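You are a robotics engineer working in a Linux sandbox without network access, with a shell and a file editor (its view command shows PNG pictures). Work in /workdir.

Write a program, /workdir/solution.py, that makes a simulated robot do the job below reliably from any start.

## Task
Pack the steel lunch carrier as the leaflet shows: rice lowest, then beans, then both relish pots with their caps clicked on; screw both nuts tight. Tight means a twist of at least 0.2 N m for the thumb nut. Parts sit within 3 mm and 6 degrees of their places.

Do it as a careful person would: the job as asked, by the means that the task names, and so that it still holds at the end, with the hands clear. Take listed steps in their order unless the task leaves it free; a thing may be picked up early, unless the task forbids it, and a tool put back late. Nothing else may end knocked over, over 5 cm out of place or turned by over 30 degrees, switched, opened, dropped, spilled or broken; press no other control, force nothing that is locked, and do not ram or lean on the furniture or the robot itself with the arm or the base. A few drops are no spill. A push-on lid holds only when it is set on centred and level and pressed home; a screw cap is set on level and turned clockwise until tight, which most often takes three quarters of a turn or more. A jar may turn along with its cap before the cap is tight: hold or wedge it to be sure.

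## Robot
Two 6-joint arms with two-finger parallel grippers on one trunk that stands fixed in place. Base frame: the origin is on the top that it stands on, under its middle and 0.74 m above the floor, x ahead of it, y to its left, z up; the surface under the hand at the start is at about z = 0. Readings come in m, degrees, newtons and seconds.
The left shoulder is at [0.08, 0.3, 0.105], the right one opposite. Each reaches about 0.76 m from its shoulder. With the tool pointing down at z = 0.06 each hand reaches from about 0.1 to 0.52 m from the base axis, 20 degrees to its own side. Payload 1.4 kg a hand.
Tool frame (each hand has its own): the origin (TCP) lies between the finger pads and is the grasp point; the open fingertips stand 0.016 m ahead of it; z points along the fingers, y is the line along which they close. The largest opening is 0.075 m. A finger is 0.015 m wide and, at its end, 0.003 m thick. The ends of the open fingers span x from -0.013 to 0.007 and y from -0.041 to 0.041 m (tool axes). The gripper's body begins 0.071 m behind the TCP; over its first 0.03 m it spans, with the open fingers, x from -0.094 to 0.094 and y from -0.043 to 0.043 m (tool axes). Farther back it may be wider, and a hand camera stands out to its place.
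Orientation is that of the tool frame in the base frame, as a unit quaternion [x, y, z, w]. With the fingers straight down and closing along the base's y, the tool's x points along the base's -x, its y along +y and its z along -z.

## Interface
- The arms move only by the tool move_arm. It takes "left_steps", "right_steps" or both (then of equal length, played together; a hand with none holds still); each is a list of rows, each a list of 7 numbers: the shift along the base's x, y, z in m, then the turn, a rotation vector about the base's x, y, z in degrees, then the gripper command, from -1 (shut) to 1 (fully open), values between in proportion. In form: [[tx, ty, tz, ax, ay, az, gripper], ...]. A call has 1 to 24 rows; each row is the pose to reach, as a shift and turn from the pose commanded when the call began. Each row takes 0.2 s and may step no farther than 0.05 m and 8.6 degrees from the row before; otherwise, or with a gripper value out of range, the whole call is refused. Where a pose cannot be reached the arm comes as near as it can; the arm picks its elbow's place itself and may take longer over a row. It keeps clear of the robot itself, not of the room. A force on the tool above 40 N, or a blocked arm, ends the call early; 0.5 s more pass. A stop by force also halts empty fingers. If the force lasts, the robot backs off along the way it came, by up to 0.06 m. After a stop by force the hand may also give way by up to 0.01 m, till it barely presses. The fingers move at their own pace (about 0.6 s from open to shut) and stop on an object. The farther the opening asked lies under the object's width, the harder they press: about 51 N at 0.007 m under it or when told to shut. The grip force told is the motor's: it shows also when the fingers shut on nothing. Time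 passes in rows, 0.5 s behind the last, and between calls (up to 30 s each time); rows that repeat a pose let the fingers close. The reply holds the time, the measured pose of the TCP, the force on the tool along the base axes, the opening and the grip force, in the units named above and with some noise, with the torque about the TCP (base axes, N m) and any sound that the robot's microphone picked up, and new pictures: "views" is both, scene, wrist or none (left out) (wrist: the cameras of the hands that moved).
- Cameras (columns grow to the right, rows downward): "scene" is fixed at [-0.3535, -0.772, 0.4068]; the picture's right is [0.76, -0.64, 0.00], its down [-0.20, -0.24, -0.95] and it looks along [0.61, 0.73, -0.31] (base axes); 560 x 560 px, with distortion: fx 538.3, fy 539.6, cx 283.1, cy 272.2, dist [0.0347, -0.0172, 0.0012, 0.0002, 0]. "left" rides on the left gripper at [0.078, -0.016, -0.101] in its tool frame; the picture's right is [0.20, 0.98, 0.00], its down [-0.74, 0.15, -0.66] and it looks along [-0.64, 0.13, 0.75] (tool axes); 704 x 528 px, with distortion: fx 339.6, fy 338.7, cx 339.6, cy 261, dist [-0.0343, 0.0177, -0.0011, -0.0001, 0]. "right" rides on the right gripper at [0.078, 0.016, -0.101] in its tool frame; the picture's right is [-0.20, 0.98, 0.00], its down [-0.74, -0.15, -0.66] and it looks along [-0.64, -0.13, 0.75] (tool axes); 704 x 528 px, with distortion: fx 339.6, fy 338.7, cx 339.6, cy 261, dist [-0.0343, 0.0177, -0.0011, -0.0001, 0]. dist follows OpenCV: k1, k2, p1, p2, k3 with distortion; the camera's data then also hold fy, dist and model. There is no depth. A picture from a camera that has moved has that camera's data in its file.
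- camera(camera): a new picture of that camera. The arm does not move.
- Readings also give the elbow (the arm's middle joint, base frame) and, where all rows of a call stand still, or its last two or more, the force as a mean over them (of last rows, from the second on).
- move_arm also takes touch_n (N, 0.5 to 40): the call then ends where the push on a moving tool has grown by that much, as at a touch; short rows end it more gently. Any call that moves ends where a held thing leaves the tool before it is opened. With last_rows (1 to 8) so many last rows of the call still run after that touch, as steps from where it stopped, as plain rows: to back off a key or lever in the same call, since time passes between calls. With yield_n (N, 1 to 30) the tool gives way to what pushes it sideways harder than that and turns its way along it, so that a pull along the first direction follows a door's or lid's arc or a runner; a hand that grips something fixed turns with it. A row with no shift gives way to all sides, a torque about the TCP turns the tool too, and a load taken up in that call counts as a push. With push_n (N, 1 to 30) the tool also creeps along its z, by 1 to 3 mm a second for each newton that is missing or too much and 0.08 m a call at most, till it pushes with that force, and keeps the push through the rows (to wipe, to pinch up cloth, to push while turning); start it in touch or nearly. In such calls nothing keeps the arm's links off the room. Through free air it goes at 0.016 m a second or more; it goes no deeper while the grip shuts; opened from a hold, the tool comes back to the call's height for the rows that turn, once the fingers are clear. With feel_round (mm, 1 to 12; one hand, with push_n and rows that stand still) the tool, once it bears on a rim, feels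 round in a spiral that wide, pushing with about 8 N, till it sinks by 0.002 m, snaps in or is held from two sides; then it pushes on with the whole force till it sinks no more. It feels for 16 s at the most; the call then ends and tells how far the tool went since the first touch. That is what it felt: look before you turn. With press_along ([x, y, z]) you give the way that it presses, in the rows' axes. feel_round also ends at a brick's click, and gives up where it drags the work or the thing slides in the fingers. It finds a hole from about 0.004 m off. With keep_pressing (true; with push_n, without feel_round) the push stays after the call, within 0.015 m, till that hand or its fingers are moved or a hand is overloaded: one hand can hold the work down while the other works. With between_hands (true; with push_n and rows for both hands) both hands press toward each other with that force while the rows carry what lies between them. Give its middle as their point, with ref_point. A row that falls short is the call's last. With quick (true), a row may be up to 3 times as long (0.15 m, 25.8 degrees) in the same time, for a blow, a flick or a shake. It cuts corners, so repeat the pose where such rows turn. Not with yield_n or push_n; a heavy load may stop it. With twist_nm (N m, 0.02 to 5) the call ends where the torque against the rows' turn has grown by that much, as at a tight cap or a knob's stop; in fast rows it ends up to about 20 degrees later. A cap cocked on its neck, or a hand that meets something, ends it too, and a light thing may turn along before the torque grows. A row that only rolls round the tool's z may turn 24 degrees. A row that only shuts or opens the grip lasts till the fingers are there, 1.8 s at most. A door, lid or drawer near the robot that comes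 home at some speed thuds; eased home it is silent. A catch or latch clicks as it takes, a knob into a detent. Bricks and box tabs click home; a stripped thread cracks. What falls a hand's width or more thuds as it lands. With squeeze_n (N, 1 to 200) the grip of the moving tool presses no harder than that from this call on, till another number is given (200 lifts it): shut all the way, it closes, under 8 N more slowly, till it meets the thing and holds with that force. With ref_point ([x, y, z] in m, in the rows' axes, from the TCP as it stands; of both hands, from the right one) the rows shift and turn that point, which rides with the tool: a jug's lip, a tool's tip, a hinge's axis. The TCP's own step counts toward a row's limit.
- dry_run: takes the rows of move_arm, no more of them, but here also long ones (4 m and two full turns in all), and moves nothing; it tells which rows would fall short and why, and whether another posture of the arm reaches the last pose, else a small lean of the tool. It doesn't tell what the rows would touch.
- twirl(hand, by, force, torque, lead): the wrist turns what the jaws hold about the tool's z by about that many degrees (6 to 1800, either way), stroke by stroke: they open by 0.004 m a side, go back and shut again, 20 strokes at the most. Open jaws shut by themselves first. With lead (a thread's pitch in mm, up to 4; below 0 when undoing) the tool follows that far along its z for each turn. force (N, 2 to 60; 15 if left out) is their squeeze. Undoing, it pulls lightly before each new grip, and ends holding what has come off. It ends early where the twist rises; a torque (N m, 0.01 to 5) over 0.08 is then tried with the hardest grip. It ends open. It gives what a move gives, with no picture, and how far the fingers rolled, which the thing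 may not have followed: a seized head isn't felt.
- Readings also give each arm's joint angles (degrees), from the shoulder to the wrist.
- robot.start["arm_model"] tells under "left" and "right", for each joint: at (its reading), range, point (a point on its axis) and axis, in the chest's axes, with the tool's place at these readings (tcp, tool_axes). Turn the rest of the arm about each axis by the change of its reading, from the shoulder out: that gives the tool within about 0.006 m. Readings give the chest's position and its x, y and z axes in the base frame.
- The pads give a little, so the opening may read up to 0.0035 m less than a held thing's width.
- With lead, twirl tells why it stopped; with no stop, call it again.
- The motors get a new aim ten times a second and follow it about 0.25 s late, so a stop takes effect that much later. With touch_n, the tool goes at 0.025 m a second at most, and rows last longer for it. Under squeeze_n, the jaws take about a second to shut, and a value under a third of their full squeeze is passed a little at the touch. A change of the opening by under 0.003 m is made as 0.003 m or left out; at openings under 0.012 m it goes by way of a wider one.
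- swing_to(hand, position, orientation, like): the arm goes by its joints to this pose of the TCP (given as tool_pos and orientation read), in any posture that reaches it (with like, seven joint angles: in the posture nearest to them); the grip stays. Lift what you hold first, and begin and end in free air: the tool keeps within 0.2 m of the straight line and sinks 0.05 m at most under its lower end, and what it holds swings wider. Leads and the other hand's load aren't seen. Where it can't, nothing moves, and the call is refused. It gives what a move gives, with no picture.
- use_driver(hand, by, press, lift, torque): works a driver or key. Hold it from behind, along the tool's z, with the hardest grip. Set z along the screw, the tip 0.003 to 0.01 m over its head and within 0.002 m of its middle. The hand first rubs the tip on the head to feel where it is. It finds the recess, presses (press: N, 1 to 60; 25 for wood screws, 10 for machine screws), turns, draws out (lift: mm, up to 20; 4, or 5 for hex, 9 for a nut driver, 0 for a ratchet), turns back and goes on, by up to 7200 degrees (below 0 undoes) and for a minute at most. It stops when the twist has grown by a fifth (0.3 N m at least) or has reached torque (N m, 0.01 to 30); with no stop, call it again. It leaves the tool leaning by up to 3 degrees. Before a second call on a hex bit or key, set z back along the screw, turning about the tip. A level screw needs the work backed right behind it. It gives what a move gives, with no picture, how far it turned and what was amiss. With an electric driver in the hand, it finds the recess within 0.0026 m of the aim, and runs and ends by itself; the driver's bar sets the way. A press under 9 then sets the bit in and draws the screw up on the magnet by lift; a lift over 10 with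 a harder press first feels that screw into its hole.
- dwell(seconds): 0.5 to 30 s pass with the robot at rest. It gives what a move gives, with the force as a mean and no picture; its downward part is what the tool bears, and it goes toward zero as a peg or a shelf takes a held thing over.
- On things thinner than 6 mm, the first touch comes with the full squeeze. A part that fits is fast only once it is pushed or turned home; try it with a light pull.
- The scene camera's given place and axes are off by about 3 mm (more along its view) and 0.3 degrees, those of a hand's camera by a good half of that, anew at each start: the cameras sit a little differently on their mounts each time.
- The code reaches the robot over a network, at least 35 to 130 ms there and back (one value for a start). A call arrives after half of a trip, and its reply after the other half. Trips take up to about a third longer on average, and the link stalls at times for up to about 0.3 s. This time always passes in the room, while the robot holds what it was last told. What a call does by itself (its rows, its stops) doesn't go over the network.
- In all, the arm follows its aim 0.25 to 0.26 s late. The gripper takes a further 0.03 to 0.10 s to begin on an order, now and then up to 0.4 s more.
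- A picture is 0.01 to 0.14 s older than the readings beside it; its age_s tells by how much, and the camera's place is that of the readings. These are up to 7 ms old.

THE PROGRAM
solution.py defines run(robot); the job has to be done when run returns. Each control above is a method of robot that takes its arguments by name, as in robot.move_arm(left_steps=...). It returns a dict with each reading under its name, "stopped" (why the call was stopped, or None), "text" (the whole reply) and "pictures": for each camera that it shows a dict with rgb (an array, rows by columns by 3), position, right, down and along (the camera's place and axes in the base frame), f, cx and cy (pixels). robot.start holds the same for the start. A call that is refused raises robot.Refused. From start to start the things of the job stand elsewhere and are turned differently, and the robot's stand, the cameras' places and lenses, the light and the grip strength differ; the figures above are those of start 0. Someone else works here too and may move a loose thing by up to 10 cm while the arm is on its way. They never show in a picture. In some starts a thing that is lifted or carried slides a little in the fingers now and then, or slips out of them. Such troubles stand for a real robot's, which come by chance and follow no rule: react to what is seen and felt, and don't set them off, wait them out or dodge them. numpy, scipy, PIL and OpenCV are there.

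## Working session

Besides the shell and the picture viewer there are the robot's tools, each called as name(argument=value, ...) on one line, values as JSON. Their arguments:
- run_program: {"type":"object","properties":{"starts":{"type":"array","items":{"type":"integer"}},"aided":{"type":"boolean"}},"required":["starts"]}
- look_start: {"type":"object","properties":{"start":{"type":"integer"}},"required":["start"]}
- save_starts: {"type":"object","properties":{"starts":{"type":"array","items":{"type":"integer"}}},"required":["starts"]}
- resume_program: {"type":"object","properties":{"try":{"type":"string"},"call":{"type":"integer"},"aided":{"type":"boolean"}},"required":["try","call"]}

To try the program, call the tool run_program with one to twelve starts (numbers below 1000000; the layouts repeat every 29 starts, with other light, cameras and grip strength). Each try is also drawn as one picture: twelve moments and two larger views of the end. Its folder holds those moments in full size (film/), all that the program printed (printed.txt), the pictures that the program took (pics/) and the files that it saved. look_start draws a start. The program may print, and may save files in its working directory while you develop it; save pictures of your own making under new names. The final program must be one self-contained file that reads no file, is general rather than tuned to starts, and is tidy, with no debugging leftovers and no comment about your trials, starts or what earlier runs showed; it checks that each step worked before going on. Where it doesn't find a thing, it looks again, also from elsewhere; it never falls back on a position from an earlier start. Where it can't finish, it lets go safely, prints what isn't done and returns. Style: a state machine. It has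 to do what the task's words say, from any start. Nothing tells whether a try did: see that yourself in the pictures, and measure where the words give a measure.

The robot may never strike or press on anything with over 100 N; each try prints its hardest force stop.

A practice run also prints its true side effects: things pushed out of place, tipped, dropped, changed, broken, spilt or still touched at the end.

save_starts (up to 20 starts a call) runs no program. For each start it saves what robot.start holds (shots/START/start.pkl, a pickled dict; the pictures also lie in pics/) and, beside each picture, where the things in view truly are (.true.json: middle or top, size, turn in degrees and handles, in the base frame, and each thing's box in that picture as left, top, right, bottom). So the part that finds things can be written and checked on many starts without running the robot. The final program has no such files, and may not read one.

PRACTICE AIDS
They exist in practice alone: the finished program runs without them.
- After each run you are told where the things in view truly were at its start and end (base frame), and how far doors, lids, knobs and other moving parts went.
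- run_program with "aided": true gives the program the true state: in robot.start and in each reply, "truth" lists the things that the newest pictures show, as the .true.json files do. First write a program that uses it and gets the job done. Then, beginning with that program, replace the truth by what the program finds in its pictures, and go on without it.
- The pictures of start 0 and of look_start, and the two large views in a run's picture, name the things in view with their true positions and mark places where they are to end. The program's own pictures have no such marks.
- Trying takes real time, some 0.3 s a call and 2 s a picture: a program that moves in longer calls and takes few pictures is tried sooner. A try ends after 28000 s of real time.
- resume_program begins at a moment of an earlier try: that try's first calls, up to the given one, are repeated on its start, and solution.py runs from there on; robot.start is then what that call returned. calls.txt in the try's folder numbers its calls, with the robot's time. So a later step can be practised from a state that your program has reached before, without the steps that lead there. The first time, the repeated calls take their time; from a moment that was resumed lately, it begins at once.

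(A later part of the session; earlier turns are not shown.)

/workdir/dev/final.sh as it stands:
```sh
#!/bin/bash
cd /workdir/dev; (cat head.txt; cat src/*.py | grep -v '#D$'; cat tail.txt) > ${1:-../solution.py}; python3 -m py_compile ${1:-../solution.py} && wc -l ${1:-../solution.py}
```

```bash
cd /workdir/dev; python3 tw.py 071 | cut -c1-200; for s in 154 159 163; do grep "PLACED spoon" ../runs/071_start$s/log.txt | cut -c1-150; done; echo; awk '/===== relish tin/,/===== left relish/' ../runs/071_start157/log.txt | grep -v "base\|^clock\|  nb " | sed 's/ n=.*//' | cut -c1-140 | head -90
```

```text
071_start151 idle 0.05 F 58 | n89 first 0.07 last5 0.34 0.33 lag2.6/2.6 z-2.1 | n75 first 0.09 last5 0.33 0.40 lag2.9/2.9 z-1.5 | n1 S-0.06 lag3.4 | n7 0.46 lag3.1
071_start152 idle 0.04 F 57 | n86 first 0.06 last5 0.36 0.42 lag2.7/2.4 z-1.6 | n73 first 0.08 last5 0.35 0.41 lag2.9/2.9 z0.2 | n1 S0.05 lag3.6 | n1 S-0.08 lag3.0
071_start153 idle 0.04 F 54 | n90 first 0.07 last5 0.31 0.33 lag2.6/2.6 z-3.8 | n61 first 0.10 last5 0.28 0.41 lag2.1/1.7 z-2.0 | n4 0.39 lag2.8 | n8 0.39 lag2.7
071_start154 idle 0.05 F 57 | n84 first 0.06 last5 0.33 0.33 lag2.6/2.5 z-1.5 | n79 first 0.07 last5 0.36 0.46 lag2.6/2.6 z-2.1 | n6 0.54 lag3.2 | n7 0.54 lag3.3
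071_start155 idle 0.03 F 60 | n88 first 0.06 last5 0.34 0.42 lag2.7/2.7 z0.1 | n76 first 0.08 last5 0.30 0.43 lag2.2/2.1 z-1.6 | n1 0.48 lag2.7 | n5 0.43 lag2.6
071_start156 idle 0.04 F 58 | n90 first 0.04 last5 0.36 0.44 lag2.5/2.4 z-1.4 | n71 first 0.08 last5 0.32 0.43 lag2.9/2.9 z-1.0 | n1 S-0.11 lag3.0 | n1 S-0.08 lag3.0
071_start157 idle 0.05 F 57 | n88 first 0.05 last5 0.37 0.41 lag2.6/2.6 z-1.3 | n71 first 0.10 last5 0.33 0.40 lag2.8/2.8 z-1.0 | n1 S-0.05 lag3.9 | n4 0.40 lag2.6
071_start158 idle 0.04 F 55 | n89 first 0.06 last5 0.30 0.39 lag2.7/2.7 z-0.3 | n76 first 0.08 last5 0.36 0.39 lag2.8/2.8 z-1.6 | n5 0.40 lag3.2 | n7 0.41 lag3.3
071_start159 idle 0.04 F 57 | n96 first 0.06 last5 0.30 0.39 lag2.4/2.4 z-0.4 | n76 first 0.11 last5 0.34 0.38 lag2.5/2.3 z-1.7 | n1 S-0.09 lag3.1 | n5 0.42 lag2.7
071_start160 idle 0.04 F 54 | n92 first 0.04 last5 0.34 0.40 lag2.7/2.7 z-1.4 | n79 first 0.10 last5 0.35 0.38 lag2.9/2.9 z-1.2 | n1 S0.01 lag3.8 | n4 0.40 lag3.0
071_start162 idle 0.03 F 57 | n89 first 0.06 last5 0.37 0.57 lag3.2/3.2 z-0.1 | n66 first 0.08 last5 0.33 0.55 lag2.6/2.6 z-1.6 | n3 0.44 lag2.9 | n5 0.39 lag2.5
071_start163 idle 0.05 F 60 | n87 first 0.06 last5 0.36 0.44 lag2.6/2.6 z-0.6 | n73 first 0.11 last5 0.35 0.43 lag2.5/2.5 z-0.7 | n4 0.49 lag3.2 | n1 S-0.04 lag2.7
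  PLACED spoon [0.87, 0.74, 0.71] [-0.65  0.08 -0.08  0.12  0.17  1.58] ('TRUE', array([-30. ,  71.6,   6. ]), 2, 0)
  PLACED spoon [0.88, 0.76, 0.76] [-0.74  0.15  0.32 -0.39  0.12  2.37] ('TRUE', array([-30.5,  71.3,   6. ]), 0, 0)
  PLACED spoon [0.83, 0.73, 0.7] [-0.49  0.1   0.14 -0.16  0.21  1.79] ('TRUE', array([-30.1,  71.9,   6. ]), 0, 0)

===== relish tin
> start_over 163
> choose 163
  suited [(5.5, 28), (5.5, 28), (5.5, 28), (5.5, 34), (5.5, 34)]
  grasp relish tin 8.73 [199.85 441.97   8.12] pitch 28.0 yaw -12.32
> pick 163
  # 164 move_arm {'head pan, tilt': [3.5, 66.3]}
  # 165 move_arm {'head pan, tilt': [3.5, 66.3]}
  # 166 dwell {'head pan, tilt': [3.5, 66.3]}
   loose 0.68 [ 0.51  0.59  0.   -0.    0.01 -0.21] [-0.13 -0.15 -0.2   0.17 -0.62 -0.01]
   ears [(0.55, 0)]
  # 168 move_arm {'head pan, tilt': [3.5, 66.3]}
  # 169 move_arm {'head pan, tilt': [3.5, 66.3]}
  # 170 move_arm {'head pan, tilt': [3.5, 66.3]}
  # 171 move_arm {'head pan, tilt': [3.5, 66.3]}
  # 172 move_arm {'head pan, tilt': [3.5, 66.3]}
TROUBLE the relish tin is not in the fingers 172
> seek 172
  # 173 move_arm {'head pan, tilt': [3.5, 66.3]}
  # 174 move_arm {'head pan, tilt': [3.5, 66.3]}
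  # 175 move_arm {'head pan, tilt': [3.5, 66.3]}
> look_round 175
  # 176 move_arm {'head pan, tilt': [3.5, 66.3]}
  # 177 dwell {'head pan, tilt': [3.5, 66.3]}
  seen relish tin 0.44 (array([188.22, 363.23,   8.  ]), np.float64(-46.54461752030669), np.float64(8.706816964856289e-06))
  # 179 move_arm {'head pan, tilt': [3.5, 66.3]}
  # 180 dwell {'head pan, tilt': [3.5, 66.3]}
  seen relish tin 0.54 (array([189.58, 364.75,   8.  ]), np.float64(-44.77201586921198), np.float64(0.000237879785505769))
  # 182 move_arm {'head pan, tilt': [3.5, 66.3]}
  # 183 dwell {'head pan, tilt': [3.5, 66.3]}
  seen relish tin 0.91 (array([190.36, 364.4 ,   8.01]), np.float64(-44.647075418239154), np.float64(5.078338660725126e-05))
> start_over 184
> choose 184
  suited [(5.5, 28), (5.5, 28), (5.5, 28), (5.5, 34), (5.5, 34)]
  grasp relish tin 8.53 [190.36 364.4    8.01] pitch 28.0 yaw 123.35
> pick 184
  # 185 move_arm {'head pan, tilt': [3.5, 66.3]}
  # 186 dwell {'head pan, tilt': [3.5, 66.3]}
   loose 0.82 [-0.55 -0.4  -0.   -0.    0.    0.06] [ 0.14  0.1   0.05  0.12 -0.05 -0.02]
   ears [(0.82, 0), (0.27, 48)]
  # 188 move_arm {'head pan, tilt': [3.5, 66.3]}
  # 189 move_arm {'head pan, tilt': [3.5, 66.3]}
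  # 190 move_arm {'head pan, tilt': [3.5, 66.3]}
  shut 0.9 57.1 [-1.52  0.06  0.    0.2   0.19  0.04]
  # 191 move_arm stopped in row 4 (left hand): the held thing left the tool; the commanded pose is now the measured one
TROUBLE the relish tin is not in the fingers 191
> seek 191
  # 192 move_arm {'head pan, tilt': [3.5, 66.3]}
  # 193 move_arm {'head pan, tilt': [3.5, 66.3]}
  # 194 move_arm {'head pan, tilt': [3.5, 66.3]}
> look_round 194
  # 195 move_arm {'head pan, tilt': [3.5, 66.3]}
  # 196 dwell {'head pan, tilt': [3.5, 66.3]}
  seen relish tin 0.92 (array([191.99, 365.73,   8.01]), np.float64(134.56936536646572), np.float64(0.00018444277410550433))
  # 198 move_arm {'head pan, tilt': [3.5, 66.3]}
  # 199 dwell {'head pan, tilt': [3.5, 66.3]}
  seen relish tin 0.96 (array([191.91, 366.46,   8.01]), np.float64(-45.46675779932773), np.float64(0.0004829174993197096))
> start_over 200
> choose 200
  suited [(5.5, 28), (5.5, 28), (5.5, 28), (5.5, 34), (5.5, 34)]
  grasp relish tin 8.53 [191.91 366.46   8.01] pitch 28.0 yaw 122.53
> pick 200
  # 201 move_arm {'head pan, tilt': [3.5, 66.3]}
  # 202 dwell {'head pan, tilt': [3.5, 66.3]}
   loose 0.84 [-0.35 -1.14 -0.    0.    0.   -0.04] [ 0.09  0.28  0.15  0.07 -0.08 -0.03]
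   ears [(0.26, -12), (0.84, 0), (0.26, 6)]
  # 204 move_arm {'head pan, tilt': [3.5, 66.3]}
  # 205 move_arm {'head pan, tilt': [3.5, 66.3]}
  # 206 move_arm {'head pan, tilt': [3.5, 66.3]}
  shut 1.2 57.0 [-0.55  0.4  -0.39 -0.21  0.32  0.05]
  # 207 move_arm {'head pan, tilt': [3.5, 66.3]}
  # 208 dwell {'head pan, tilt': [3.5, 66.3]}
   load [0.84, 0.75] 2 [ 0.47  0.92 -0.58 -0.3  -0.31 -0.07] 1.2
> carry 209
  carry 8.88
  # 210 move_arm {'head pan, tilt': [3.5, 66.3]}
  # 211 move_arm {'head pan, tilt': [3.5, 66.3]}
  # 212 dwell {'head pan, tilt': [3.5, 66.3]}
   load [0.84, 0.76] 2 [ 0.02  0.08  0.57 -0.39 -0.26 -0.06] 1.2
   carrier 0.53 91 [0.   0.06 0.01] [-0.01 -0.27 -0.26 -0.04  0.04 -0.03]
   carrier 0.44 91 [0.05 0.48 0.83] [-0.01 -0.07 -0.18  0.03  0.04 -0.01]
> line_up 213
  # 214 move_arm {'head pan, tilt': [3.5, 66.3]}
  # 215 dwell {'head pan, tilt': [3.5, 66.3]}
   load [0.85, 0.79] 2 [-0.06  0.03  0.03 -0.01  0.04  0.01] 1.2
   carrier 0.5 101 [ 0.17  0.09 -0.07] [-0.77 -0.4  -0.22  0.1  -0.03  0.07]
   carrier 0.39 100 [ 0.5   0.22 -0.31] [-0.07 -0.03 -0.24  0.04  0.04 -0.01]
  # 217 move_arm {'head pan, tilt': [3.5, 66.3]}
  # 218 move_arm {'head pan, tilt': [3.5, 66.3]}
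  # 219 move_arm {'head pan, tilt': [3.5, 66.3]}
```

```bash
cd /workdir/dev; awk '/===== rice tin/,/===== lid of the rice/' ../runs/071_start159/log.txt | grep -v "base\|^clock\|  nb " | sed 's/ n=.*//' | cut -c1-150 | head -70
```

```text
===== rice tin
> start_over 32
> choose 33
  suited [(5.5, 34), (5.5, 37), (5.5, 37), (np.float64(1.6), 34), (np.float64(1.0), 28)]
  # 34 dry_run {'every row is in reach': ''}
  grasp rice tin 5.4 [201.4  318.43   8.05] pitch 37.0 yaw 24.6
> pick 34
   loose 0.93 [-1.02 -0.57  0.   -0.    0.   -0.12] [ 0.25  0.14 -0.41  0.25 -0.24 -0.01]
   ears [(0.97, 0)]
  shut 2.9 57.0 [ 0.05  0.35 -0.66  0.23  0.27  0.17]
   load [0.9, 0.91] 2 [-2.37 -1.66 -0.56  0.04  0.74  3.33] 2.9
> carry 43
  carry 8.95
   load [0.24, 0.31] 11 [-0.08 -0.36 -1.38  1.28  1.59 -2.9 ] 2.2
   carrier 0.74 82 [-0.03  0.05 -0.01] [ 0.14 -0.23 -0.48 -0.24  0.03  0.01]
   carrier 0.62 83 [-0.27  0.23 -0.03] [ 0.04 -0.03 -0.43 -0.24  0.05 -0.  ]
> line_up 46
   load [0.22, 0.21] 11 [-1.24  1.95  0.2   1.27  0.44  0.79] 1.3
   carrier 0.56 129 [-0.14  0.04  0.01] [ 0.62 -0.17 -0.35 -0.14  0.02 -0.  ]
   carrier 0.46 129 [-1.01  0.21  0.05] [ 0.14 -0.03 -0.31 -0.15  0.09  0.  ]
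  set [0.41 0.06 0.22 0.39 0.05 0.  ]
> lower 50
  down 123.0 [ 0.32 -1.4   3.88  0.51 -1.36  4.83] [ 1.8 -2.2 -0.1]
  down 107.0 [-0.02  0.21  0.98  0.25  0.26  0.75] [ 0.8 -1.7 -1.4]
  down 91.0 [-0.06 -0.07  1.13 -0.07 -0.07  0.89] [ 1.3 -2.6 -1.2]
  down 75.0 [ 0.17 -1.    1.07  0.05 -1.02  1.8 ] [ 0.1  0.  -2.6]
  down 59.0 [ 0.44 -0.5   3.03  0.68 -0.46  3.48] [ 0.8  0.4 -1.2]
  down 43.0 [-0.03 -0.27  2.73  0.24 -0.22  2.85] [-0.5  0.  -2. ]
  down 27.0 [-0.14 -0.27  2.63  0.1  -0.23  3.07] [-0.1 -0.1 -1.7]
  down 11.0 [-0.28 -0.51  2.73 -0.04 -0.46  3.16] [-0.2 -0.8 -1.8]
  push [ 1.07 -3.61  3.25  1.25 -3.56  5.39] [-0.3 -1.6  0.2]
  feel 0.17 [-0.79  0.04  3.19 -1.38 -0.07  3.36] [ 1.2 -2.3  2.2]
  feel 0.42 [-1.67  0.02  2.41 -1.5   0.05  2.82] [-0.4  1.3  0.9]
  feel 0.67 [-1.2  -0.9   2.3  -0.38 -0.73  2.78] [-0.6  2.6  1. ]
  feel 0.92 [-0.76 -1.67  1.91 -0.37 -1.59  2.46] [-1.1  0.2  1.7]
  feel 1.17 [-0.53 -1.24  1.6  -0.63 -1.25  2.84] [ 0.8 -2.1  1.9]
  feel 1.42 [-1.76 -1.36  2.   -1.48 -1.31  3.03] [ 2.  -2.1  1.2]
  feel 1.67 [-1.55 -1.72  2.1  -1.16 -1.64  2.15] [-2.1  2.5  2. ]
  feel 1.92 [ 0.05 -2.31  2.19 -0.41 -2.4   2.12] [-1.3  0.   3.2]
  feel 2.17 [-0.14 -1.75  1.51 -1.02 -1.91  2.59] [ 1.5 -2.5  2.8]
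  feel 2.42 [-1.68 -0.08  2.   -1.96 -0.14  2.77] [ 2.3 -1.2  1.6]
  feel 2.67 [-1.36 -0.25  2.78 -0.9  -0.16  2.44] [-0.7  1.4  1.4]
  feel 2.92 [ 0.34 -2.01  2.49 -0.12 -2.1   2.42] [ 0.  -5.9  3.9]
  push [-1.05 -1.77  1.6  -1.18 -1.8   1.43] [ 1.  -1.4  4.5]
  push [-3.48 -1.89  0.07 -3.37 -1.86 -0.17] [-0.4  0.8  6.7]
  down 0 [-3.48 -1.89  0.07 -3.37 -1.86 -0.17] [-0.4  0.8  6.7]
> release 73
> inspect 76
   carrier 0.77 168 [-0.28  0.13  0.  ] [ 1.28 -0.58 -0.32 -0.07 -0.01  0.01]
   carrier 0.65 167 [-1.42  0.61  0.  ] [ 0.2  -0.09 -0.26 -0.06  0.01  0.  ]
   ears [(0.31, -78), (0.26, -42), (0.09, 0), (0.71, 12)]
  PLACED rice tin [0.73, 0.61, 0.26] [-3.08  1.59  0.33  0.19  0.23 11.92] ('TRUE', array([-2. , -2.8,  6. ]), 12, 0)
   carrier 0.75 166 [-0.07  0.11 -0.  ] [ 0.33 -0.48 -0.12 -0.08 -0.04 -0.  ]
   carrier 0.63 167 [-0.37  0.53  0.01] [ 0.05 -0.07 -0.09 -0.07 -0.04 -0.  ]
   ears [(0.18, 0), (0.53, 12)]
  PLACED rice tin [0.59, 0.53, 0.26] [-3.1   1.36  0.1   0.15  0.15 12.03] ('TRUE', array([-2. , -2.8,  6. ]), 12, 0)
TROUBLE the rice tin does not sit in its place 81
> start_over 81
> choose 81
  suited [(5.5, 34), (5.5, 37), (5.5, 37), (np.float64(1.6), 34), (np.float64(1.0), 28)]
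  grasp rice tin 8.93 [250.34 -72.9    6.08] pitch 37.0 yaw -54.99
> pick 81
   loose 0.76 [-0.68  0.77  0.   -0.    0.    0.02] [ 0.17 -0.19 -0.34  0.03 -0.07 -0.01]
   ears [(0.3, -12), (0.75, 0)]
  shut 1.8 56.7 [ 0.83  0.55 -0.42  0.16 -0.26  0.23]
   load [0.83, 0.77] 2 [-1.61  0.38 -0.23  0.    0.23  1.47] 1.8
> carry 90
  carry 8.99
   load [0.89, 0.8] 2 [ 0.12  0.12 -0.14  0.15 -0.09  0.09] 1.6
   carrier 0.78 77 [ 0.   -0.01 -0.02] [-0.01  0.05 -0.39 -0.17  0.15  0.04]
```

```bash
cd /workdir/dev; ./final.sh; cp ../solution.py final_v3.py; rm -rf src_v5; cp -r src src_v5; diff final_v2.py final_v3.py | grep '^>' | cut -c1-140; grep -n "say(\|drawn(\|truth\|open(\|pickle\|#D" ../solution.py; awk 'length>132' ../solution.py | wc -l; head -32 ../solution.py; tail -8 ../solution.py
```

```text
2092 ../solution.py
>     def gets_to(self, arm, goal):
>         """Take an empty hand to a pose, if there is a way; tells whether it got there."""
>         try:
>             self.go(arm, goal)
>         except Trouble:
>             return False
>         return True
> 
>         thing, arm.load = arm.load, None
>     def looks(self, arm, thing, point, viewpoints=()):
>         """Pictures of a point where a thing may lie, from above and each from another side, and then from these viewpoints."""
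>         def free(T):
>             return arm.clearance(T, arm.opening, self.obstacles(thing)) > 8
> 
>             poses = [hand_pose((*point[:2], BOARD_TOP), heading(point - arm.chain.foot) + turn, pitch) @ pose(-Z * distance)
>                      for distance in (145, 215) for pitch in (0, 8, 16, 24, -8, 32, -16)]
>             goals += [T for T in poses if arm.margin(T) > 2 and arm.room(arm.solve(T)) > 9 and free(T)][:1]
>             if free(goal) and self.gets_to(arm, goal):
>                 yield self.look(arm)
>         for number, view in enumerate(self.looks(arm, thing, thing.at, self.VIEWPOINTS[arm.side])):
>             found = self.best_seen(next(self.looks(arm, thing, guess.at), view), thing, upright((*guess.at[:2], BOARD_TOP)), 18)
>     NUT_GAP, NUDGE, HOLD_DOWN, FIRM, TIGHT = 1.0, 4.0, 10.0, 0.25, 0.35
>         self.troubles = self.jams = self.regrips = self.firm_twists = 0
>         self.failed, self.idle_twists = [], []
>         mends = {Lost: self.leave_nut if self.step.tightens else self.seek,
>                  Strayed: self.seek_stray, CarrierLost: self.seek_carrier, Stuck: self.back_off}
>         if state == self.pick and not self.arm.load:
>         return self.leave_nut if self.step.tightens else self.start_over
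>         self.step, self.spot, self.failed = step, pose(step.spot), []
>         self.troubles = self.jams = self.regrips = self.firm_twists = 0
>         self.hand = GRIPS[NUT].hands()[self.troubles % len(GRIPS[NUT].pitches)]
>         """Turn the nut by small steps until it has borne the full twist once, or a firm one several times.
>         Both count beyond the arm's own friction; much more would make the fingers ride over the nut's lobes
>         and slide down it. A push on the nut keeps the carrier from turning along.
>         friction = np.clip(np.median(self.idle_twists or [0]), 0.04, 0.08)
>             height = self.standoff
>                 twist, slid = arm.twist - friction, self.standoff < height - 2.2
>                 self.firm_twists += twist > self.FIRM
>                 if not ran or twist > self.TIGHT or self.firm_twists >= (2 if slid else 6):
>                 if slid:
>                     raise Trouble("the fingers slide down the nut")
>             self.let_go(arm)
>             if self.gets_to(arm, arm.leaned(viewpoint)) and self.see_packed():
> 
>     def leave_nut(self):
>         """Let go of a nut that is down on the bar but not known to be tight, to grip it anew."""
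>         if self.arm.load:
>             self.let_go(self.arm)
>         self.step.thing.pose = self.seat
>         return self.start_over
0
"""Packs the steel lunch carrier as its leaflet shows.

The left arm stacks the rice, bean and relish tins with their lids. The right arm sets the relish pots in,
clicks their caps on, lays the bar on, screws both thumb nuts tight, and stands the spoon and fork in their sockets.
Things are found, and the arms calibrated, by fitting the parts' outlines to the hand cameras' pictures.
The state machine is the class Packer. Lengths are in mm, forces in N, twists in N m, and yaws and pitches in degrees.
"""

import contextlib
import copy
import functools
import itertools
import re
from dataclasses import dataclass, replace

import cv2
import numpy as np
from scipy.spatial import ConvexHull
from scipy.spatial.transform import Rotation

DEG = np.pi / 180
X, Y, Z = np.eye(3)


# ---------------------------------------------------------------- rigid motions

def vec(*values):
    return np.array(values, float)


def norm(v):
    return np.linalg.norm(v, axis=-1)
    def report(self):
        missing = [step.name for step in self.steps if not step.done]
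        print("Not done: " + ", ".join(missing) if missing else "The lunch carrier is packed.")


def run(robot):
    packer = Packer(robot)
    packer.run(packer.survey_all)
```

run_program(starts=[164,165,166,167,168,169,170,171,172,173,174,175])

```text
start 164: the program ran to its end; ended at 1606 s after 840 calls; force stops 0; side effects: none; picture: runs/072_start164/film.png
truly, at the start (base frame, m): lunch carrier frame middle [0.238, -0.074, 0.084], turned -88.0 degrees; rice tin middle [0.205, 0.314, 0.031], turned 0.0 degrees; dished tin lid middle [0.363, 0.444, 0.015], turned 180.0 degrees; bean tin middle [0.205, 0.184, 0.031], turned 0.0 degrees; dished tin lid middle [0.363, 0.314, 0.015], turned 180.0 degrees; relish tin middle [0.205, 0.444, 0.031], turned 0.0 degrees; dished tin lid middle [0.363, 0.184, 0.015], turned 180.0 degrees; relish pot middle [0.16, -0.289, 0.02], turned 180.0 degrees; carrying bar middle [0.29, -0.266, 0.032], turned -90.0 degrees; red lunch spoon middle [0.32, -0.356, 0.078], turned -90.0 degrees; blue lunch fork middle [0.32, -0.406, 0.077], turned -90.0 degrees; relish pot cap middle [0.228, -0.221, 0.013], turned 180.0 degrees; thumb nut middle [0.16, -0.396, 0.016], turned 180.0 degrees; relish pot cap middle [0.228, -0.289, 0.013], turned 180.0 degrees; thumb nut middle [0.228, -0.396, 0.016], turned 180.0 degrees; large green board middle [0.275, 0.314, 0.004], turned -90.0 degrees
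truly, at the end (base frame, m): lunch carrier frame middle [0.238, -0.074, 0.084], turned -88.0 degrees; rice tin middle [0.223, -0.075, 0.029], turned -88.0 degrees; dished tin lid middle [0.223, -0.075, 0.143], turned 88.0 degrees; bean tin middle [0.224, -0.075, 0.077], turned -88.0 degrees; dished tin lid middle [0.224, -0.075, 0.095], turned 148.0 degrees; relish tin middle [0.223, -0.075, 0.125], turned -88.0 degrees; dished tin lid middle [0.224, -0.074, 0.047], turned -173.0 degrees; carrying bar middle [0.224, -0.075, 0.173], turned -88.0 degrees; red lunch spoon middle [0.294, -0.042, 0.076], turned 93.0 degrees; blue lunch fork middle [0.296, -0.102, 0.075], turned 92.0 degrees; thumb nut middle [0.226, -0.139, 0.164], turned -21.0 degrees; thumb nut middle [0.221, -0.011, 0.164], turned 1.0 degrees; large green board middle [0.275, 0.314, 0.004], turned -90.0 degrees; small green board middle [0.245, -0.311, 0.019], turned -90.0 degrees; green checked napkin middle [0.552, 0.398, 0.02], its own corners [[0.562, 0.414, 0.001], [0.458, 0.465, 0.001], [0.479, 0.312, 0.001], [0.632, 0.33, 0.011]], 27% lying open; lunch carrier leaflet middle [0.534, -0.114, 0.133], turned -90.0 degrees
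The lunch carrier is packed.

start 165: the program ran to its end; ended at 1889 s after 880 calls; force stops 0; side effects: none; picture: runs/072_start165/film.png
truly, at the start (base frame, m): lunch carrier frame middle [0.269, -0.086, 0.084], turned -91.0 degrees; rice tin middle [0.205, 0.314, 0.031], turned 0.0 degrees; dished tin lid middle [0.363, 0.444, 0.015], turned 180.0 degrees; bean tin middle [0.205, 0.184, 0.031], turned 0.0 degrees; dished tin lid middle [0.363, 0.314, 0.015], turned 180.0 degrees; relish tin middle [0.205, 0.444, 0.031], turned 0.0 degrees; dished tin lid middle [0.363, 0.184, 0.015], turned 180.0 degrees; relish pot middle [0.157, -0.238, 0.02], turned -175.0 degrees; relish pot middle [0.163, -0.305, 0.02], turned -175.0 degrees; carrying bar middle [0.29, -0.272, 0.032], turned -85.0 degrees; red lunch spoon middle [0.328, -0.359, 0.078], turned -85.0 degrees; blue lunch fork middle [0.332, -0.409, 0.077], turned -85.0 degrees; relish pot cap middle [0.225, -0.232, 0.013], turned -175.0 degrees; thumb nut middle [0.171, -0.412, 0.016], turned -175.0 degrees; relish pot cap middle [0.23, -0.3, 0.013], turned -175.0 degrees; thumb nut middle [0.239, -0.406, 0.016], turned -175.0 degrees
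truly, at the end (base frame, m): lunch carrier frame middle [0.269, -0.086, 0.084], turned -91.0 degrees; dished tin lid middle [0.256, -0.085, 0.143], turned 89.0 degrees; bean tin middle [0.255, -0.084, 0.077], turned -91.0 degrees; dished tin lid middle [0.256, -0.085, 0.095], turned 145.0 degrees; relish tin middle [0.255, -0.085, 0.125], turned -91.0 degrees; dished tin lid middle [0.255, -0.085, 0.047], turned -176.0 degrees; carrying bar middle [0.255, -0.086, 0.173], turned -91.0 degrees; blue lunch fork middle [0.344, -0.389, 0.077], turned -66.0 degrees; thumb nut middle [0.253, -0.149, 0.164], turned -153.0 degrees; thumb nut middle [0.256, -0.021, 0.164], turned -17.0 degrees; large green board middle [0.275, 0.314, 0.004], turned -90.0 degrees; small green board middle [0.253, -0.309, 0.019], turned -82.0 degrees; green checked napkin middle [0.552, 0.398, 0.02], its own corners [[0.562, 0.414, 0.001], [0.458, 0.465, 0.001], [0.479, 0.312, 0.001], [0.632, 0.33, 0.011]], 27% lying open; lunch carrier leaflet middle [0.522, -0.111, 0.133], turned -88.0 degrees
cap of the left relish pot: the cap has slid in the fingers
fork: the fork is not where it was
fork: the fork was not found
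Not done: fork

start 166: the program ran to its end; ended at 1682 s after 912 calls; force stops 0; side effects: none; picture: runs/072_start166/film.png
truly, at the start (base frame, m): lunch carrier frame middle [0.258, -0.083, 0.084], turned -95.0 degrees; rice tin middle [0.205, 0.314, 0.031], turned 0.0 degrees; dished tin lid middle [0.363, 0.444, 0.015], turned 180.0 degrees; bean tin middle [0.205, 0.184, 0.031], turned 0.0 degrees; dished tin lid middle [0.363, 0.314, 0.015], turned 180.0 degrees; relish tin middle [0.205, 0.444, 0.031], turned 0.0 degrees; dished tin lid middle [0.363, 0.184, 0.015], turned 180.0 degrees; relish pot middle [0.168, -0.224, 0.02], turned 179.0 degrees; relish pot middle [0.167, -0.292, 0.02], turned 179.0 degrees; carrying bar middle [0.297, -0.271, 0.032], turned -91.0 degrees; red lunch spoon middle [0.326, -0.362, 0.078], turned -91.0 degrees; blue lunch fork middle [0.325, -0.412, 0.077], turned -91.0 degrees; relish pot cap middle [0.236, -0.225, 0.013], turned 179.0 degrees; thumb nut middle [0.165, -0.399, 0.016], turned 179.0 degrees; relish pot cap middle [0.235, -0.293, 0.013], turned 179.0 degrees; thumb nut middle [0.233, -0.4, 0.016], turned 179.0 degrees
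truly, at the end (base frame, m): lunch carrier frame middle [0.257, -0.083, 0.084], turned -95.0 degrees; rice tin middle [0.243, -0.082, 0.029], turned -95.0 degrees; dished tin lid middle [0.244, -0.082, 0.143], turned 93.0 degrees; bean tin middle [0.243, -0.082, 0.077], turned -95.0 degrees; dished tin lid middle [0.243, -0.083, 0.095], turned 141.0 degrees; relish tin middle [0.244, -0.082, 0.125], turned -95.0 degrees; dished tin lid middle [0.244, -0.082, 0.047], turned 179.0 degrees; carrying bar middle [0.244, -0.081, 0.173], turned -95.0 degrees; red lunch spoon middle [0.317, -0.058, 0.076], turned 86.0 degrees; blue lunch fork middle [0.311, -0.118, 0.075], turned 85.0 degrees; thumb nut middle [0.237, -0.146, 0.164], turned -160.0 degrees; thumb nut middle [0.248, -0.018, 0.164], turned -9.0 degrees; large green board middle [0.275, 0.314, 0.004], turned -90.0 degrees; small green board middle [0.251, -0.316, 0.019], turned -91.0 degrees; green checked napkin middle [0.552, 0.398, 0.02], its own corners [[0.562, 0.414, 0.001], [0.458, 0.465, 0.001], [0.479, 0.312, 0.001], [0.632, 0.33, 0.011]], 27% lying open; lunch carrier leaflet middle [0.511, -0.112, 0.133], turned -92.0 degrees
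The lunch carrier is packed.

start 167: the program ran to its end; ended at 1670 s after 888 calls; force stops 0; side effects: none; picture: runs/072_start167/film.png
truly, at the start (base frame, m): lunch carrier frame middle [0.267, -0.075, 0.084], turned -86.0 degrees; rice tin middle [0.205, 0.314, 0.031], turned 0.0 degrees; dished tin lid middle [0.363, 0.444, 0.015], turned 180.0 degrees; bean tin middle [0.205, 0.184, 0.031], turned 0.0 degrees; dished tin lid middle [0.363, 0.314, 0.015], turned 180.0 degrees; relish tin middle [0.205, 0.444, 0.031], turned 0.0 degrees; dished tin lid middle [0.363, 0.184, 0.015], turned 180.0 degrees; relish pot middle [0.16, -0.221, 0.02], turned 180.0 degrees; relish pot middle [0.16, -0.289, 0.02], turned 180.0 degrees; carrying bar middle [0.29, -0.266, 0.032], turned -90.0 degrees; red lunch spoon middle [0.32, -0.356, 0.078], turned -90.0 degrees; blue lunch fork middle [0.32, -0.406, 0.077], turned -90.0 degrees; relish pot cap middle [0.228, -0.221, 0.013], turned 180.0 degrees; thumb nut middle [0.16, -0.396, 0.016], turned 180.0 degrees; relish pot cap middle [0.228, -0.289, 0.013], turned 180.0 degrees; thumb nut middle [0.228, -0.396, 0.016], turned 180.0 degrees
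truly, at the end (base frame, m): lunch carrier frame middle [0.266, -0.074, 0.084], turned -86.0 degrees; rice tin middle [0.251, -0.075, 0.029], turned -86.0 degrees; dished tin lid middle [0.252, -0.075, 0.143], turned 93.0 degrees; bean tin middle [0.252, -0.076, 0.077], turned 94.0 degrees; dished tin lid middle [0.251, -0.076, 0.095], turned 150.0 degrees; relish tin middle [0.252, -0.075, 0.125], turned -87.0 degrees; dished tin lid middle [0.251, -0.076, 0.047], turned -177.0 degrees; carrying bar middle [0.252, -0.076, 0.173], turned -86.0 degrees; red lunch spoon middle [0.321, -0.04, 0.076], turned 95.0 degrees; blue lunch fork middle [0.325, -0.101, 0.075], turned 94.0 degrees; thumb nut middle [0.256, -0.139, 0.164], turned -32.0 degrees; thumb nut middle [0.247, -0.011, 0.164], turned 13.0 degrees; large green board middle [0.275, 0.314, 0.004], turned -90.0 degrees; small green board middle [0.245, -0.311, 0.019], turned -90.0 degrees; green checked napkin middle [0.552, 0.398, 0.02], its own corners [[0.562, 0.414, 0.001], [0.458, 0.465, 0.001], [0.479, 0.312, 0.001], [0.632, 0.33, 0.011]], 27% lying open; lunch carrier leaflet middle [0.538, -0.073, 0.133], turned -90.0 degrees
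rice tin: the rice tin does not go in
bean tin: the bean tin is not in the fingers
The lunch carrier is packed.

start 168: the program ran to its end; ended at 1641 s after 892 calls; force stops 0; side effects: none; picture: runs/072_start168/film.png
truly, at the start (base frame, m): lunch carrier frame middle [0.218, -0.084, 0.084], turned -94.0 degrees; rice tin middle [0.205, 0.314, 0.031], turned 0.0 degrees; dished tin lid middle [0.363, 0.444, 0.015], turned 180.0 degrees; bean tin middle [0.205, 0.184, 0.031], turned 0.0 degrees; dished tin lid middle [0.363, 0.314, 0.015], turned 180.0 degrees; relish tin middle [0.205, 0.444, 0.031], turned 0.0 degrees; dished tin lid middle [0.363, 0.184, 0.015], turned 180.0 degrees; relish pot middle [0.16, -0.289, 0.02], turned 180.0 degrees; carrying bar middle [0.29, -0.266, 0.032], turned -90.0 degrees; red lunch spoon middle [0.32, -0.356, 0.078], turned -90.0 degrees; blue lunch fork middle [0.32, -0.406, 0.077], turned -90.0 degrees; thumb nut middle [0.16, -0.396, 0.016], turned 180.0 degrees; relish pot cap middle [0.228, -0.289, 0.013], turned 180.0 degrees; thumb nut middle [0.228, -0.396, 0.016], turned 180.0 degrees; large green board middle [0.275, 0.314, 0.004], turned -90.0 degrees; small green board middle [0.245, -0.311, 0.019], turned -90.0 degrees
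truly, at the end (base frame, m): lunch carrier frame middle [0.217, -0.083, 0.084], turned -94.0 degrees; rice tin middle [0.202, -0.082, 0.029], turned -94.0 degrees; dished tin lid middle [0.204, -0.081, 0.143], turned 94.0 degrees; bean tin middle [0.202, -0.082, 0.077], turned -94.0 degrees; dished tin lid middle [0.203, -0.082, 0.095], turned 135.0 degrees; relish tin middle [0.203, -0.082, 0.125], turned -94.0 degrees; dished tin lid middle [0.202, -0.082, 0.047], turned 174.0 degrees; carrying bar middle [0.203, -0.082, 0.173], turned -94.0 degrees; thumb nut middle [0.198, -0.146, 0.164], turned -42.0 degrees; thumb nut middle [0.207, -0.018, 0.164], turned 0.0 degrees; large green board middle [0.275, 0.314, 0.004], turned -90.0 degrees; small green board middle [0.245, -0.311, 0.019], turned -90.0 degrees; green checked napkin middle [0.552, 0.398, 0.02], its own corners [[0.562, 0.414, 0.001], [0.458, 0.465, 0.001], [0.479, 0.312, 0.001], [0.632, 0.33, 0.011]], 27% lying open; lunch carrier leaflet middle [0.535, -0.076, 0.133], turned -90.0 degrees
cap of the left relish pot: the cap has slid in the fingers
cap of the left relish pot: the cap has slid in the fingers
cap of the right relish pot: the cap has slid in the fingers
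cap of the right relish pot: the cap has slid in the fingers
The lunch carrier is packed.

start 169: the program ran to its end; ended at 1636 s after 941 calls; force stops 0; side effects: none; picture: runs/072_start169/film.png
truly, at the start (base frame, m): lunch carrier frame middle [0.246, -0.073, 0.084], turned -92.0 degrees; rice tin middle [0.205, 0.314, 0.031], turned 0.0 degrees; dished tin lid middle [0.363, 0.444, 0.015], turned 180.0 degrees; bean tin middle [0.205, 0.184, 0.031], turned 0.0 degrees; dished tin lid middle [0.363, 0.314, 0.015], turned 180.0 degrees; relish tin middle [0.205, 0.444, 0.031], turned 0.0 degrees; dished tin lid middle [0.363, 0.184, 0.015], turned 180.0 degrees; relish pot middle [0.16, -0.289, 0.02], turned 180.0 degrees; carrying bar middle [0.29, -0.266, 0.032], turned -90.0 degrees; red lunch spoon middle [0.32, -0.356, 0.078], turned -90.0 degrees; blue lunch fork middle [0.32, -0.406, 0.077], turned -90.0 degrees; thumb nut middle [0.16, -0.396, 0.016], turned 180.0 degrees; relish pot cap middle [0.228, -0.289, 0.013], turned 180.0 degrees; thumb nut middle [0.228, -0.396, 0.016], turned 180.0 degrees; large green board middle [0.275, 0.314, 0.004], turned -90.0 degrees; small green board middle [0.245, -0.311, 0.019], turned -90.0 degrees
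truly, at the end (base frame, m): lunch carrier frame middle [0.246, -0.073, 0.084], turned -93.0 degrees; rice tin middle [0.232, -0.071, 0.029], turned -93.0 degrees; dished tin lid middle [0.233, -0.071, 0.143], turned 96.0 degrees; bean tin middle [0.231, -0.072, 0.077], turned -93.0 degrees; dished tin lid middle [0.231, -0.073, 0.095], turned 127.0 degrees; relish tin middle [0.232, -0.071, 0.125], turned -93.0 degrees; dished tin lid middle [0.233, -0.071, 0.047], turned 176.0 degrees; carrying bar middle [0.232, -0.071, 0.173], turned -93.0 degrees; red lunch spoon middle [0.305, -0.046, 0.076], turned 87.0 degrees; blue lunch fork middle [0.302, -0.106, 0.075], turned 87.0 degrees; thumb nut middle [0.228, -0.136, 0.164], turned -161.0 degrees; thumb nut middle [0.234, -0.008, 0.164], turned 4.0 degrees; large green board middle [0.275, 0.314, 0.004], turned -90.0 degrees; small green board middle [0.245, -0.311, 0.019], turned -90.0 degrees; green checked napkin middle [0.552, 0.398, 0.02], its own corners [[0.562, 0.414, 0.001], [0.458, 0.465, 0.001], [0.479, 0.312, 0.001], [0.632, 0.33, 0.011]], 27% lying open; lunch carrier leaflet middle [0.535, -0.076, 0.133], turned -90.0 degrees
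spoon: the spoon does not go in
spoon: something is in the way of the spoon
The lunch carrier is packed.

start 170: the program ran to its end; ended at 1597 s after 847 calls; force stops 0; side effects: none; picture: runs/072_start170/film.png
truly, at the start (base frame, m): lunch carrier frame middle [0.243, -0.082, 0.084], turned -97.0 degrees; rice tin middle [0.205, 0.314, 0.031], turned 0.0 degrees; dished tin lid middle [0.363, 0.444, 0.015], turned 180.0 degrees; bean tin middle [0.205, 0.184, 0.031], turned 0.0 degrees; dished tin lid middle [0.363, 0.314, 0.015], turned 180.0 degrees; relish tin middle [0.205, 0.444, 0.031], turned 0.0 degrees; dished tin lid middle [0.363, 0.184, 0.015], turned 180.0 degrees; relish pot middle [0.16, -0.299, 0.02], turned -177.0 degrees; carrying bar middle [0.288, -0.269, 0.032], turned -87.0 degrees; red lunch spoon middle [0.323, -0.357, 0.078], turned -87.0 degrees; blue lunch fork middle [0.325, -0.407, 0.077], turned -87.0 degrees; thumb nut middle [0.165, -0.405, 0.016], turned -177.0 degrees; relish pot cap middle [0.227, -0.295, 0.013], turned -177.0 degrees; thumb nut middle [0.233, -0.402, 0.016], turned -177.0 degrees; large green board middle [0.275, 0.314, 0.004], turned -90.0 degrees; small green board middle [0.246, -0.316, 0.019], turned -87.0 degrees
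truly, at the end (base frame, m): lunch carrier frame middle [0.243, -0.082, 0.084], turned -97.0 degrees; rice tin middle [0.229, -0.08, 0.029], turned -97.0 degrees; dished tin lid middle [0.23, -0.08, 0.143], turned 92.0 degrees; bean tin middle [0.229, -0.081, 0.077], turned -97.0 degrees; dished tin lid middle [0.229, -0.081, 0.095], turned 130.0 degrees; relish tin middle [0.229, -0.08, 0.125], turned -97.0 degrees; dished tin lid middle [0.229, -0.08, 0.047], turned 171.0 degrees; carrying bar middle [0.229, -0.081, 0.173], turned -97.0 degrees; blue lunch fork middle [0.296, -0.118, 0.075], turned 83.0 degrees; thumb nut middle [0.22, -0.143, 0.164], turned -135.0 degrees; thumb nut middle [0.236, -0.016, 0.164], turned -8.0 degrees; large green board middle [0.275, 0.314, 0.004], turned -90.0 degrees; small green board middle [0.246, -0.316, 0.019], turned -87.0 degrees; green checked napkin middle [0.552, 0.398, 0.02], its own corners [[0.562, 0.414, 0.001], [0.458, 0.465, 0.001], [0.479, 0.312, 0.001], [0.632, 0.33, 0.011]], 27% lying open; lunch carrier leaflet middle [0.52, -0.107, 0.133], turned -95.0 degrees
The lunch carrier is packed.

start 171: the program ran to its end; ended at 1598 s after 878 calls; force stops 0; side effects: none; picture: runs/072_start171/film.png
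truly, at the start (base frame, m): lunch carrier frame middle [0.224, -0.082, 0.084], turned -84.0 degrees; rice tin middle [0.205, 0.314, 0.031], turned 0.0 degrees; dished tin lid middle [0.363, 0.444, 0.015], turned 180.0 degrees; bean tin middle [0.205, 0.184, 0.031], turned 0.0 degrees; dished tin lid middle [0.363, 0.314, 0.015], turned 180.0 degrees; relish tin middle [0.205, 0.444, 0.031], turned 0.0 degrees; dished tin lid middle [0.363, 0.184, 0.015], turned 180.0 degrees; relish pot middle [0.166, -0.235, 0.02], turned 178.0 degrees; relish pot middle [0.164, -0.303, 0.02], turned 178.0 degrees; carrying bar middle [0.295, -0.284, 0.032], turned -92.0 degrees; red lunch spoon middle [0.322, -0.375, 0.078], turned -92.0 degrees; blue lunch fork middle [0.321, -0.425, 0.077], turned -92.0 degrees; relish pot cap middle [0.234, -0.237, 0.013], turned 178.0 degrees; thumb nut middle [0.161, -0.41, 0.016], turned 178.0 degrees; relish pot cap middle [0.232, -0.305, 0.013], turned 178.0 degrees; thumb nut middle [0.229, -0.412, 0.016], turned 178.0 degrees
truly, at the end (base frame, m): lunch carrier frame middle [0.223, -0.082, 0.084], turned -84.0 degrees; rice tin middle [0.209, -0.083, 0.029], turned -84.0 degrees; dished tin lid middle [0.21, -0.084, 0.143], turned 89.0 degrees; bean tin middle [0.209, -0.082, 0.077], turned -84.0 degrees; dished tin lid middle [0.209, -0.082, 0.095], turned 141.0 degrees; relish tin middle [0.21, -0.084, 0.125], turned -84.0 degrees; dished tin lid middle [0.21, -0.084, 0.047], turned -169.0 degrees; carrying bar middle [0.21, -0.083, 0.173], turned -84.0 degrees; red lunch spoon middle [0.277, -0.045, 0.076], turned 97.0 degrees; blue lunch fork middle [0.284, -0.105, 0.075], turned 96.0 degrees; thumb nut middle [0.202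, -0.02, 0.164], turned -82.0 degrees; thumb nut middle [0.216, -0.147, 0.164], turned -76.0 degrees; large green board middle [0.275, 0.314, 0.004], turned -90.0 degrees; small green board middle [0.249, -0.328, 0.019], turned -92.0 degrees; green checked napkin middle [0.552, 0.398, 0.02], its own corners [[0.562, 0.414, 0.001], [0.458, 0.465, 0.001], [0.479, 0.312, 0.001], [0.632, 0.33, 0.011]], 27% lying open; lunch carrier leaflet middle [0.539, -0.107, 0.133], turned -91.0 degrees
lid of the relish tin: the lid is not where it was
The lunch carrier is packed.

start 172: the program ran to its end; ended at 1789 s after 933 calls; force stops 0; side effects: none; picture: runs/072_start172/film.png
truly, at the start (base frame, m): lunch carrier frame middle [0.244, -0.073, 0.084], turned -90.0 degrees; rice tin middle [0.205, 0.314, 0.031], turned 0.0 degrees; dished tin lid middle [0.363, 0.444, 0.015], turned 180.0 degrees; bean tin middle [0.205, 0.184, 0.031], turned 0.0 degrees; dished tin lid middle [0.363, 0.314, 0.015], turned 180.0 degrees; relish tin middle [0.205, 0.444, 0.031], turned 0.0 degrees; dished tin lid middle [0.363, 0.184, 0.015], turned 180.0 degrees; relish pot middle [0.167, -0.313, 0.02], turned -175.0 degrees; carrying bar middle [0.295, -0.278, 0.032], turned -85.0 degrees; red lunch spoon middle [0.333, -0.365, 0.078], turned -85.0 degrees; blue lunch fork middle [0.337, -0.415, 0.077], turned -85.0 degrees; thumb nut middle [0.177, -0.42, 0.016], turned -175.0 degrees; relish pot cap middle [0.235, -0.307, 0.013], turned -175.0 degrees; thumb nut middle [0.245, -0.414, 0.016], turned -175.0 degrees; large green board middle [0.275, 0.314, 0.004], turned -90.0 degrees; small green board middle [0.254, -0.327, 0.019], turned -85.0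 degrees
truly, at the end (base frame, m): lunch carrier frame middle [0.243, -0.073, 0.084], turned -90.0 degrees; rice tin middle [0.229, -0.072, 0.029], turned -90.0 degrees; dished tin lid middle [0.23, -0.072, 0.143], turned 90.0 degrees; bean tin middle [0.229, -0.072, 0.077], turned -90.0 degrees; dished tin lid middle [0.229, -0.073, 0.095], turned 147.0 degrees; relish tin middle [0.23, -0.073, 0.125], turned -90.0 degrees; dished tin lid middle [0.23, -0.072, 0.047], turned -174.0 degrees; carrying bar middle [0.23, -0.073, 0.173], turned 90.0 degrees; thumb nut middle [0.228, -0.137, 0.164], turned -59.0 degrees; thumb nut middle [0.229, -0.009, 0.164], turned -11.0 degrees; large green board middle [0.275, 0.314, 0.004], turned -90.0 degrees; small green board middle [0.254, -0.327, 0.019], turned -85.0 degrees; green checked napkin middle [0.552, 0.398, 0.02], its own corners [[0.562, 0.414, 0.001], [0.458, 0.465, 0.001], [0.479, 0.312, 0.001], [0.632, 0.33, 0.011]], 27% lying open; lunch carrier leaflet middle [0.534, -0.11, 0.133], turned -92.0 degrees
lid of the rice tin: the lid is not where it was
bean tin: the bean tin is not where it was
The lunch carrier is packed.

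start 173: the program ran to its end; ended at 1552 s after 829 calls; force stops 0; side effects: none; picture: runs/072_start173/film.png
truly, at the start (base frame, m): lunch carrier frame middle [0.214, -0.084, 0.084], turned -89.0 degrees; rice tin middle [0.205, 0.314, 0.031], turned 0.0 degrees; dished tin lid middle [0.363, 0.444, 0.015], turned 180.0 degrees; bean tin middle [0.205, 0.184, 0.031], turned 0.0 degrees; dished tin lid middle [0.363, 0.314, 0.015], turned 180.0 degrees; relish tin middle [0.205, 0.444, 0.031], turned 0.0 degrees; dished tin lid middle [0.363, 0.184, 0.015], turned 180.0 degrees; relish pot middle [0.172, -0.24, 0.02], turned 177.0 degrees; relish pot middle [0.168, -0.308, 0.02], turned 177.0 degrees; carrying bar middle [0.299, -0.293, 0.032], turned -93.0 degrees; red lunch spoon middle [0.324, -0.385, 0.078], turned -93.0 degrees; blue lunch fork middle [0.321, -0.435, 0.077], turned -93.0 degrees; relish pot cap middle [0.24, -0.244, 0.013], turned 177.0 degrees; thumb nut middle [0.161, -0.415, 0.016], turned 177.0 degrees; relish pot cap middle [0.236, -0.312, 0.013], turned 177.0 degrees; thumb nut middle [0.229, -0.419, 0.016], turned 177.0 degrees
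truly, at the end (base frame, m): lunch carrier frame middle [0.214, -0.083, 0.084], turned -89.0 degrees; rice tin middle [0.199, -0.084, 0.029], turned -89.0 degrees; dished tin lid middle [0.199, -0.084, 0.143], turned 92.0 degrees; bean tin middle [0.2, -0.084, 0.077], turned -89.0 degrees; dished tin lid middle [0.2, -0.085, 0.095], turned 140.0 degrees; relish tin middle [0.199, -0.084, 0.125], turned -89.0 degrees; dished tin lid middle [0.2, -0.084, 0.047], turned 179.0 degrees; carrying bar middle [0.2, -0.083, 0.173], turned -89.0 degrees; red lunch spoon middle [0.27, -0.053, 0.076], turned 91.0 degrees; blue lunch fork middle [0.272, -0.112, 0.075], turned 91.0 degrees; thumb nut middle [0.198, -0.02, 0.164], turned -90.0 degrees; thumb nut middle [0.2, -0.148, 0.164], turned -62.0 degrees; large green board middle [0.275, 0.314, 0.004], turned -90.0 degrees; small green board middle [0.251, -0.335, 0.019], turned -93.0 degrees; green checked napkin middle [0.552, 0.398, 0.02], its own corners [[0.562, 0.414, 0.001], [0.458, 0.465, 0.001], [0.479, 0.312, 0.001], [0.632, 0.33, 0.011]], 27% lying open; lunch carrier leaflet middle [0.543, -0.086, 0.133], turned -90.0 degrees
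left relish pot: the relish pot is not where it was
The lunch carrier is packed.

start 174: the program ran to its end; ended at 1673 s after 884 calls; force stops 0; side effects: none; picture: runs/072_start174/film.png
truly, at the start (base frame, m): lunch carrier frame middle [0.213, -0.079, 0.084], turned -82.0 degrees; rice tin middle [0.205, 0.314, 0.031], turned 0.0 degrees; dished tin lid middle [0.363, 0.444, 0.015], turned 180.0 degrees; bean tin middle [0.205, 0.184, 0.031], turned 0.0 degrees; dished tin lid middle [0.363, 0.314, 0.015], turned 180.0 degrees; relish tin middle [0.205, 0.444, 0.031], turned 0.0 degrees; dished tin lid middle [0.363, 0.184, 0.015], turned 180.0 degrees; relish pot middle [0.154, -0.249, 0.02], turned -178.0 degrees; relish pot middle [0.156, -0.317, 0.02], turned -178.0 degrees; carrying bar middle [0.286, -0.29, 0.032], turned -88.0 degrees; red lunch spoon middle [0.318, -0.379, 0.078], turned -88.0 degrees; blue lunch fork middle [0.32, -0.429, 0.077], turned -88.0 degrees; relish pot cap middle [0.222, -0.247, 0.013], turned -178.0 degrees; thumb nut middle [0.16, -0.424, 0.016], turned -178.0 degrees; relish pot cap middle [0.224, -0.315, 0.013], turned -178.0 degrees; thumb nut middle [0.228, -0.422, 0.016], turned -178.0 degrees
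truly, at the end (base frame, m): lunch carrier frame middle [0.213, -0.079, 0.084], turned -82.0 degrees; rice tin middle [0.199, -0.081, 0.029], turned -82.0 degrees; dished tin lid middle [0.2, -0.08, 0.143], turned 98.0 degrees; bean tin middle [0.198, -0.08, 0.077], turned -82.0 degrees; dished tin lid middle [0.2, -0.08, 0.095], turned 141.0 degrees; relish tin middle [0.2, -0.08, 0.125], turned -82.0 degrees; dished tin lid middle [0.199, -0.08, 0.047], turned -175.0 degrees; carrying bar middle [0.199, -0.08, 0.173], turned 98.0 degrees; red lunch spoon middle [0.266, -0.042, 0.076], turned 98.0 degrees; blue lunch fork middle [0.275, -0.101, 0.075], turned 97.0 degrees; thumb nut middle [0.207, -0.144, 0.164], turned -42.0 degrees; thumb nut middle [0.19, -0.017, 0.164], turned -8.0 degrees; large green board middle [0.275, 0.314, 0.004], turned -90.0 degrees; small green board middle [0.242, -0.337, 0.019], turned -88.0 degrees; green checked napkin middle [0.552, 0.398, 0.02], its own corners [[0.562, 0.414, 0.001], [0.458, 0.465, 0.001], [0.479, 0.312, 0.001], [0.632, 0.33, 0.011]], 27% lying open; lunch carrier leaflet middle [0.535, -0.076, 0.133], turned -90.0 degrees
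lid of the bean tin: the lid is not where it was
The lunch carrier is packed.

start 175: the program ran to its end; ended at 1659 s after 883 calls; force stops 0; side effects: none; picture: runs/072_start175/film.png
truly, at the start (base frame, m): lunch carrier frame middle [0.233, -0.073, 0.084], turned -89.0 degrees; rice tin middle [0.205, 0.314, 0.031], turned 0.0 degrees; dished tin lid middle [0.363, 0.444, 0.015], turned 180.0 degrees; bean tin middle [0.205, 0.184, 0.031], turned 0.0 degrees; dished tin lid middle [0.363, 0.314, 0.015], turned 180.0 degrees; relish tin middle [0.205, 0.444, 0.031], turned 0.0 degrees; dished tin lid middle [0.363, 0.184, 0.015], turned 180.0 degrees; relish pot middle [0.16, -0.289, 0.02], turned 180.0 degrees; carrying bar middle [0.29, -0.266, 0.032], turned -90.0 degrees; red lunch spoon middle [0.32, -0.356, 0.078], turned -90.0 degrees; blue lunch fork middle [0.32, -0.406, 0.077], turned -90.0 degrees; thumb nut middle [0.16, -0.396, 0.016], turned 180.0 degrees; relish pot cap middle [0.228, -0.289, 0.013], turned 180.0 degrees; thumb nut middle [0.228, -0.396, 0.016], turned 180.0 degrees; large green board middle [0.275, 0.314, 0.004], turned -90.0 degrees; small green board middle [0.245, -0.311, 0.019], turned -90.0 degrees
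truly, at the end (base frame, m): lunch carrier frame middle [0.232, -0.072, 0.084], turned -89.0 degrees; rice tin middle [0.218, -0.072, 0.029], turned -89.0 degrees; dished tin lid middle [0.217, -0.072, 0.143], turned 92.0 degrees; bean tin middle [0.218, -0.073, 0.077], turned -89.0 degrees; dished tin lid middle [0.218, -0.073, 0.095], turned 146.0 degrees; relish tin middle [0.218, -0.072, 0.125], turned -89.0 degrees; dished tin lid middle [0.217, -0.073, 0.047], turned -174.0 degrees; carrying bar middle [0.219, -0.072, 0.173], turned -89.0 degrees; thumb nut middle [0.219, -0.137, 0.164], turned 19.0 degrees; thumb nut middle [0.216, -0.009, 0.164], turned 11.0 degrees; large green board middle [0.275, 0.314, 0.004], turned -90.0 degrees; small green board middle [0.245, -0.311, 0.019], turned -90.0 degrees; green checked napkin middle [0.552, 0.398, 0.02], its own corners [[0.562, 0.414, 0.001], [0.458, 0.465, 0.001], [0.479, 0.312, 0.001], [0.632, 0.33, 0.011]], 27% lying open; lunch carrier leaflet middle [0.51, -0.113, 0.133], turned -92.0 degrees
lid of the rice tin: the lid is not where it was
left thumb nut: the thumb nut has slid in the fingers
right thumb nut: the thumb nut has slid in the fingers
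The lunch carrier is packed.
```

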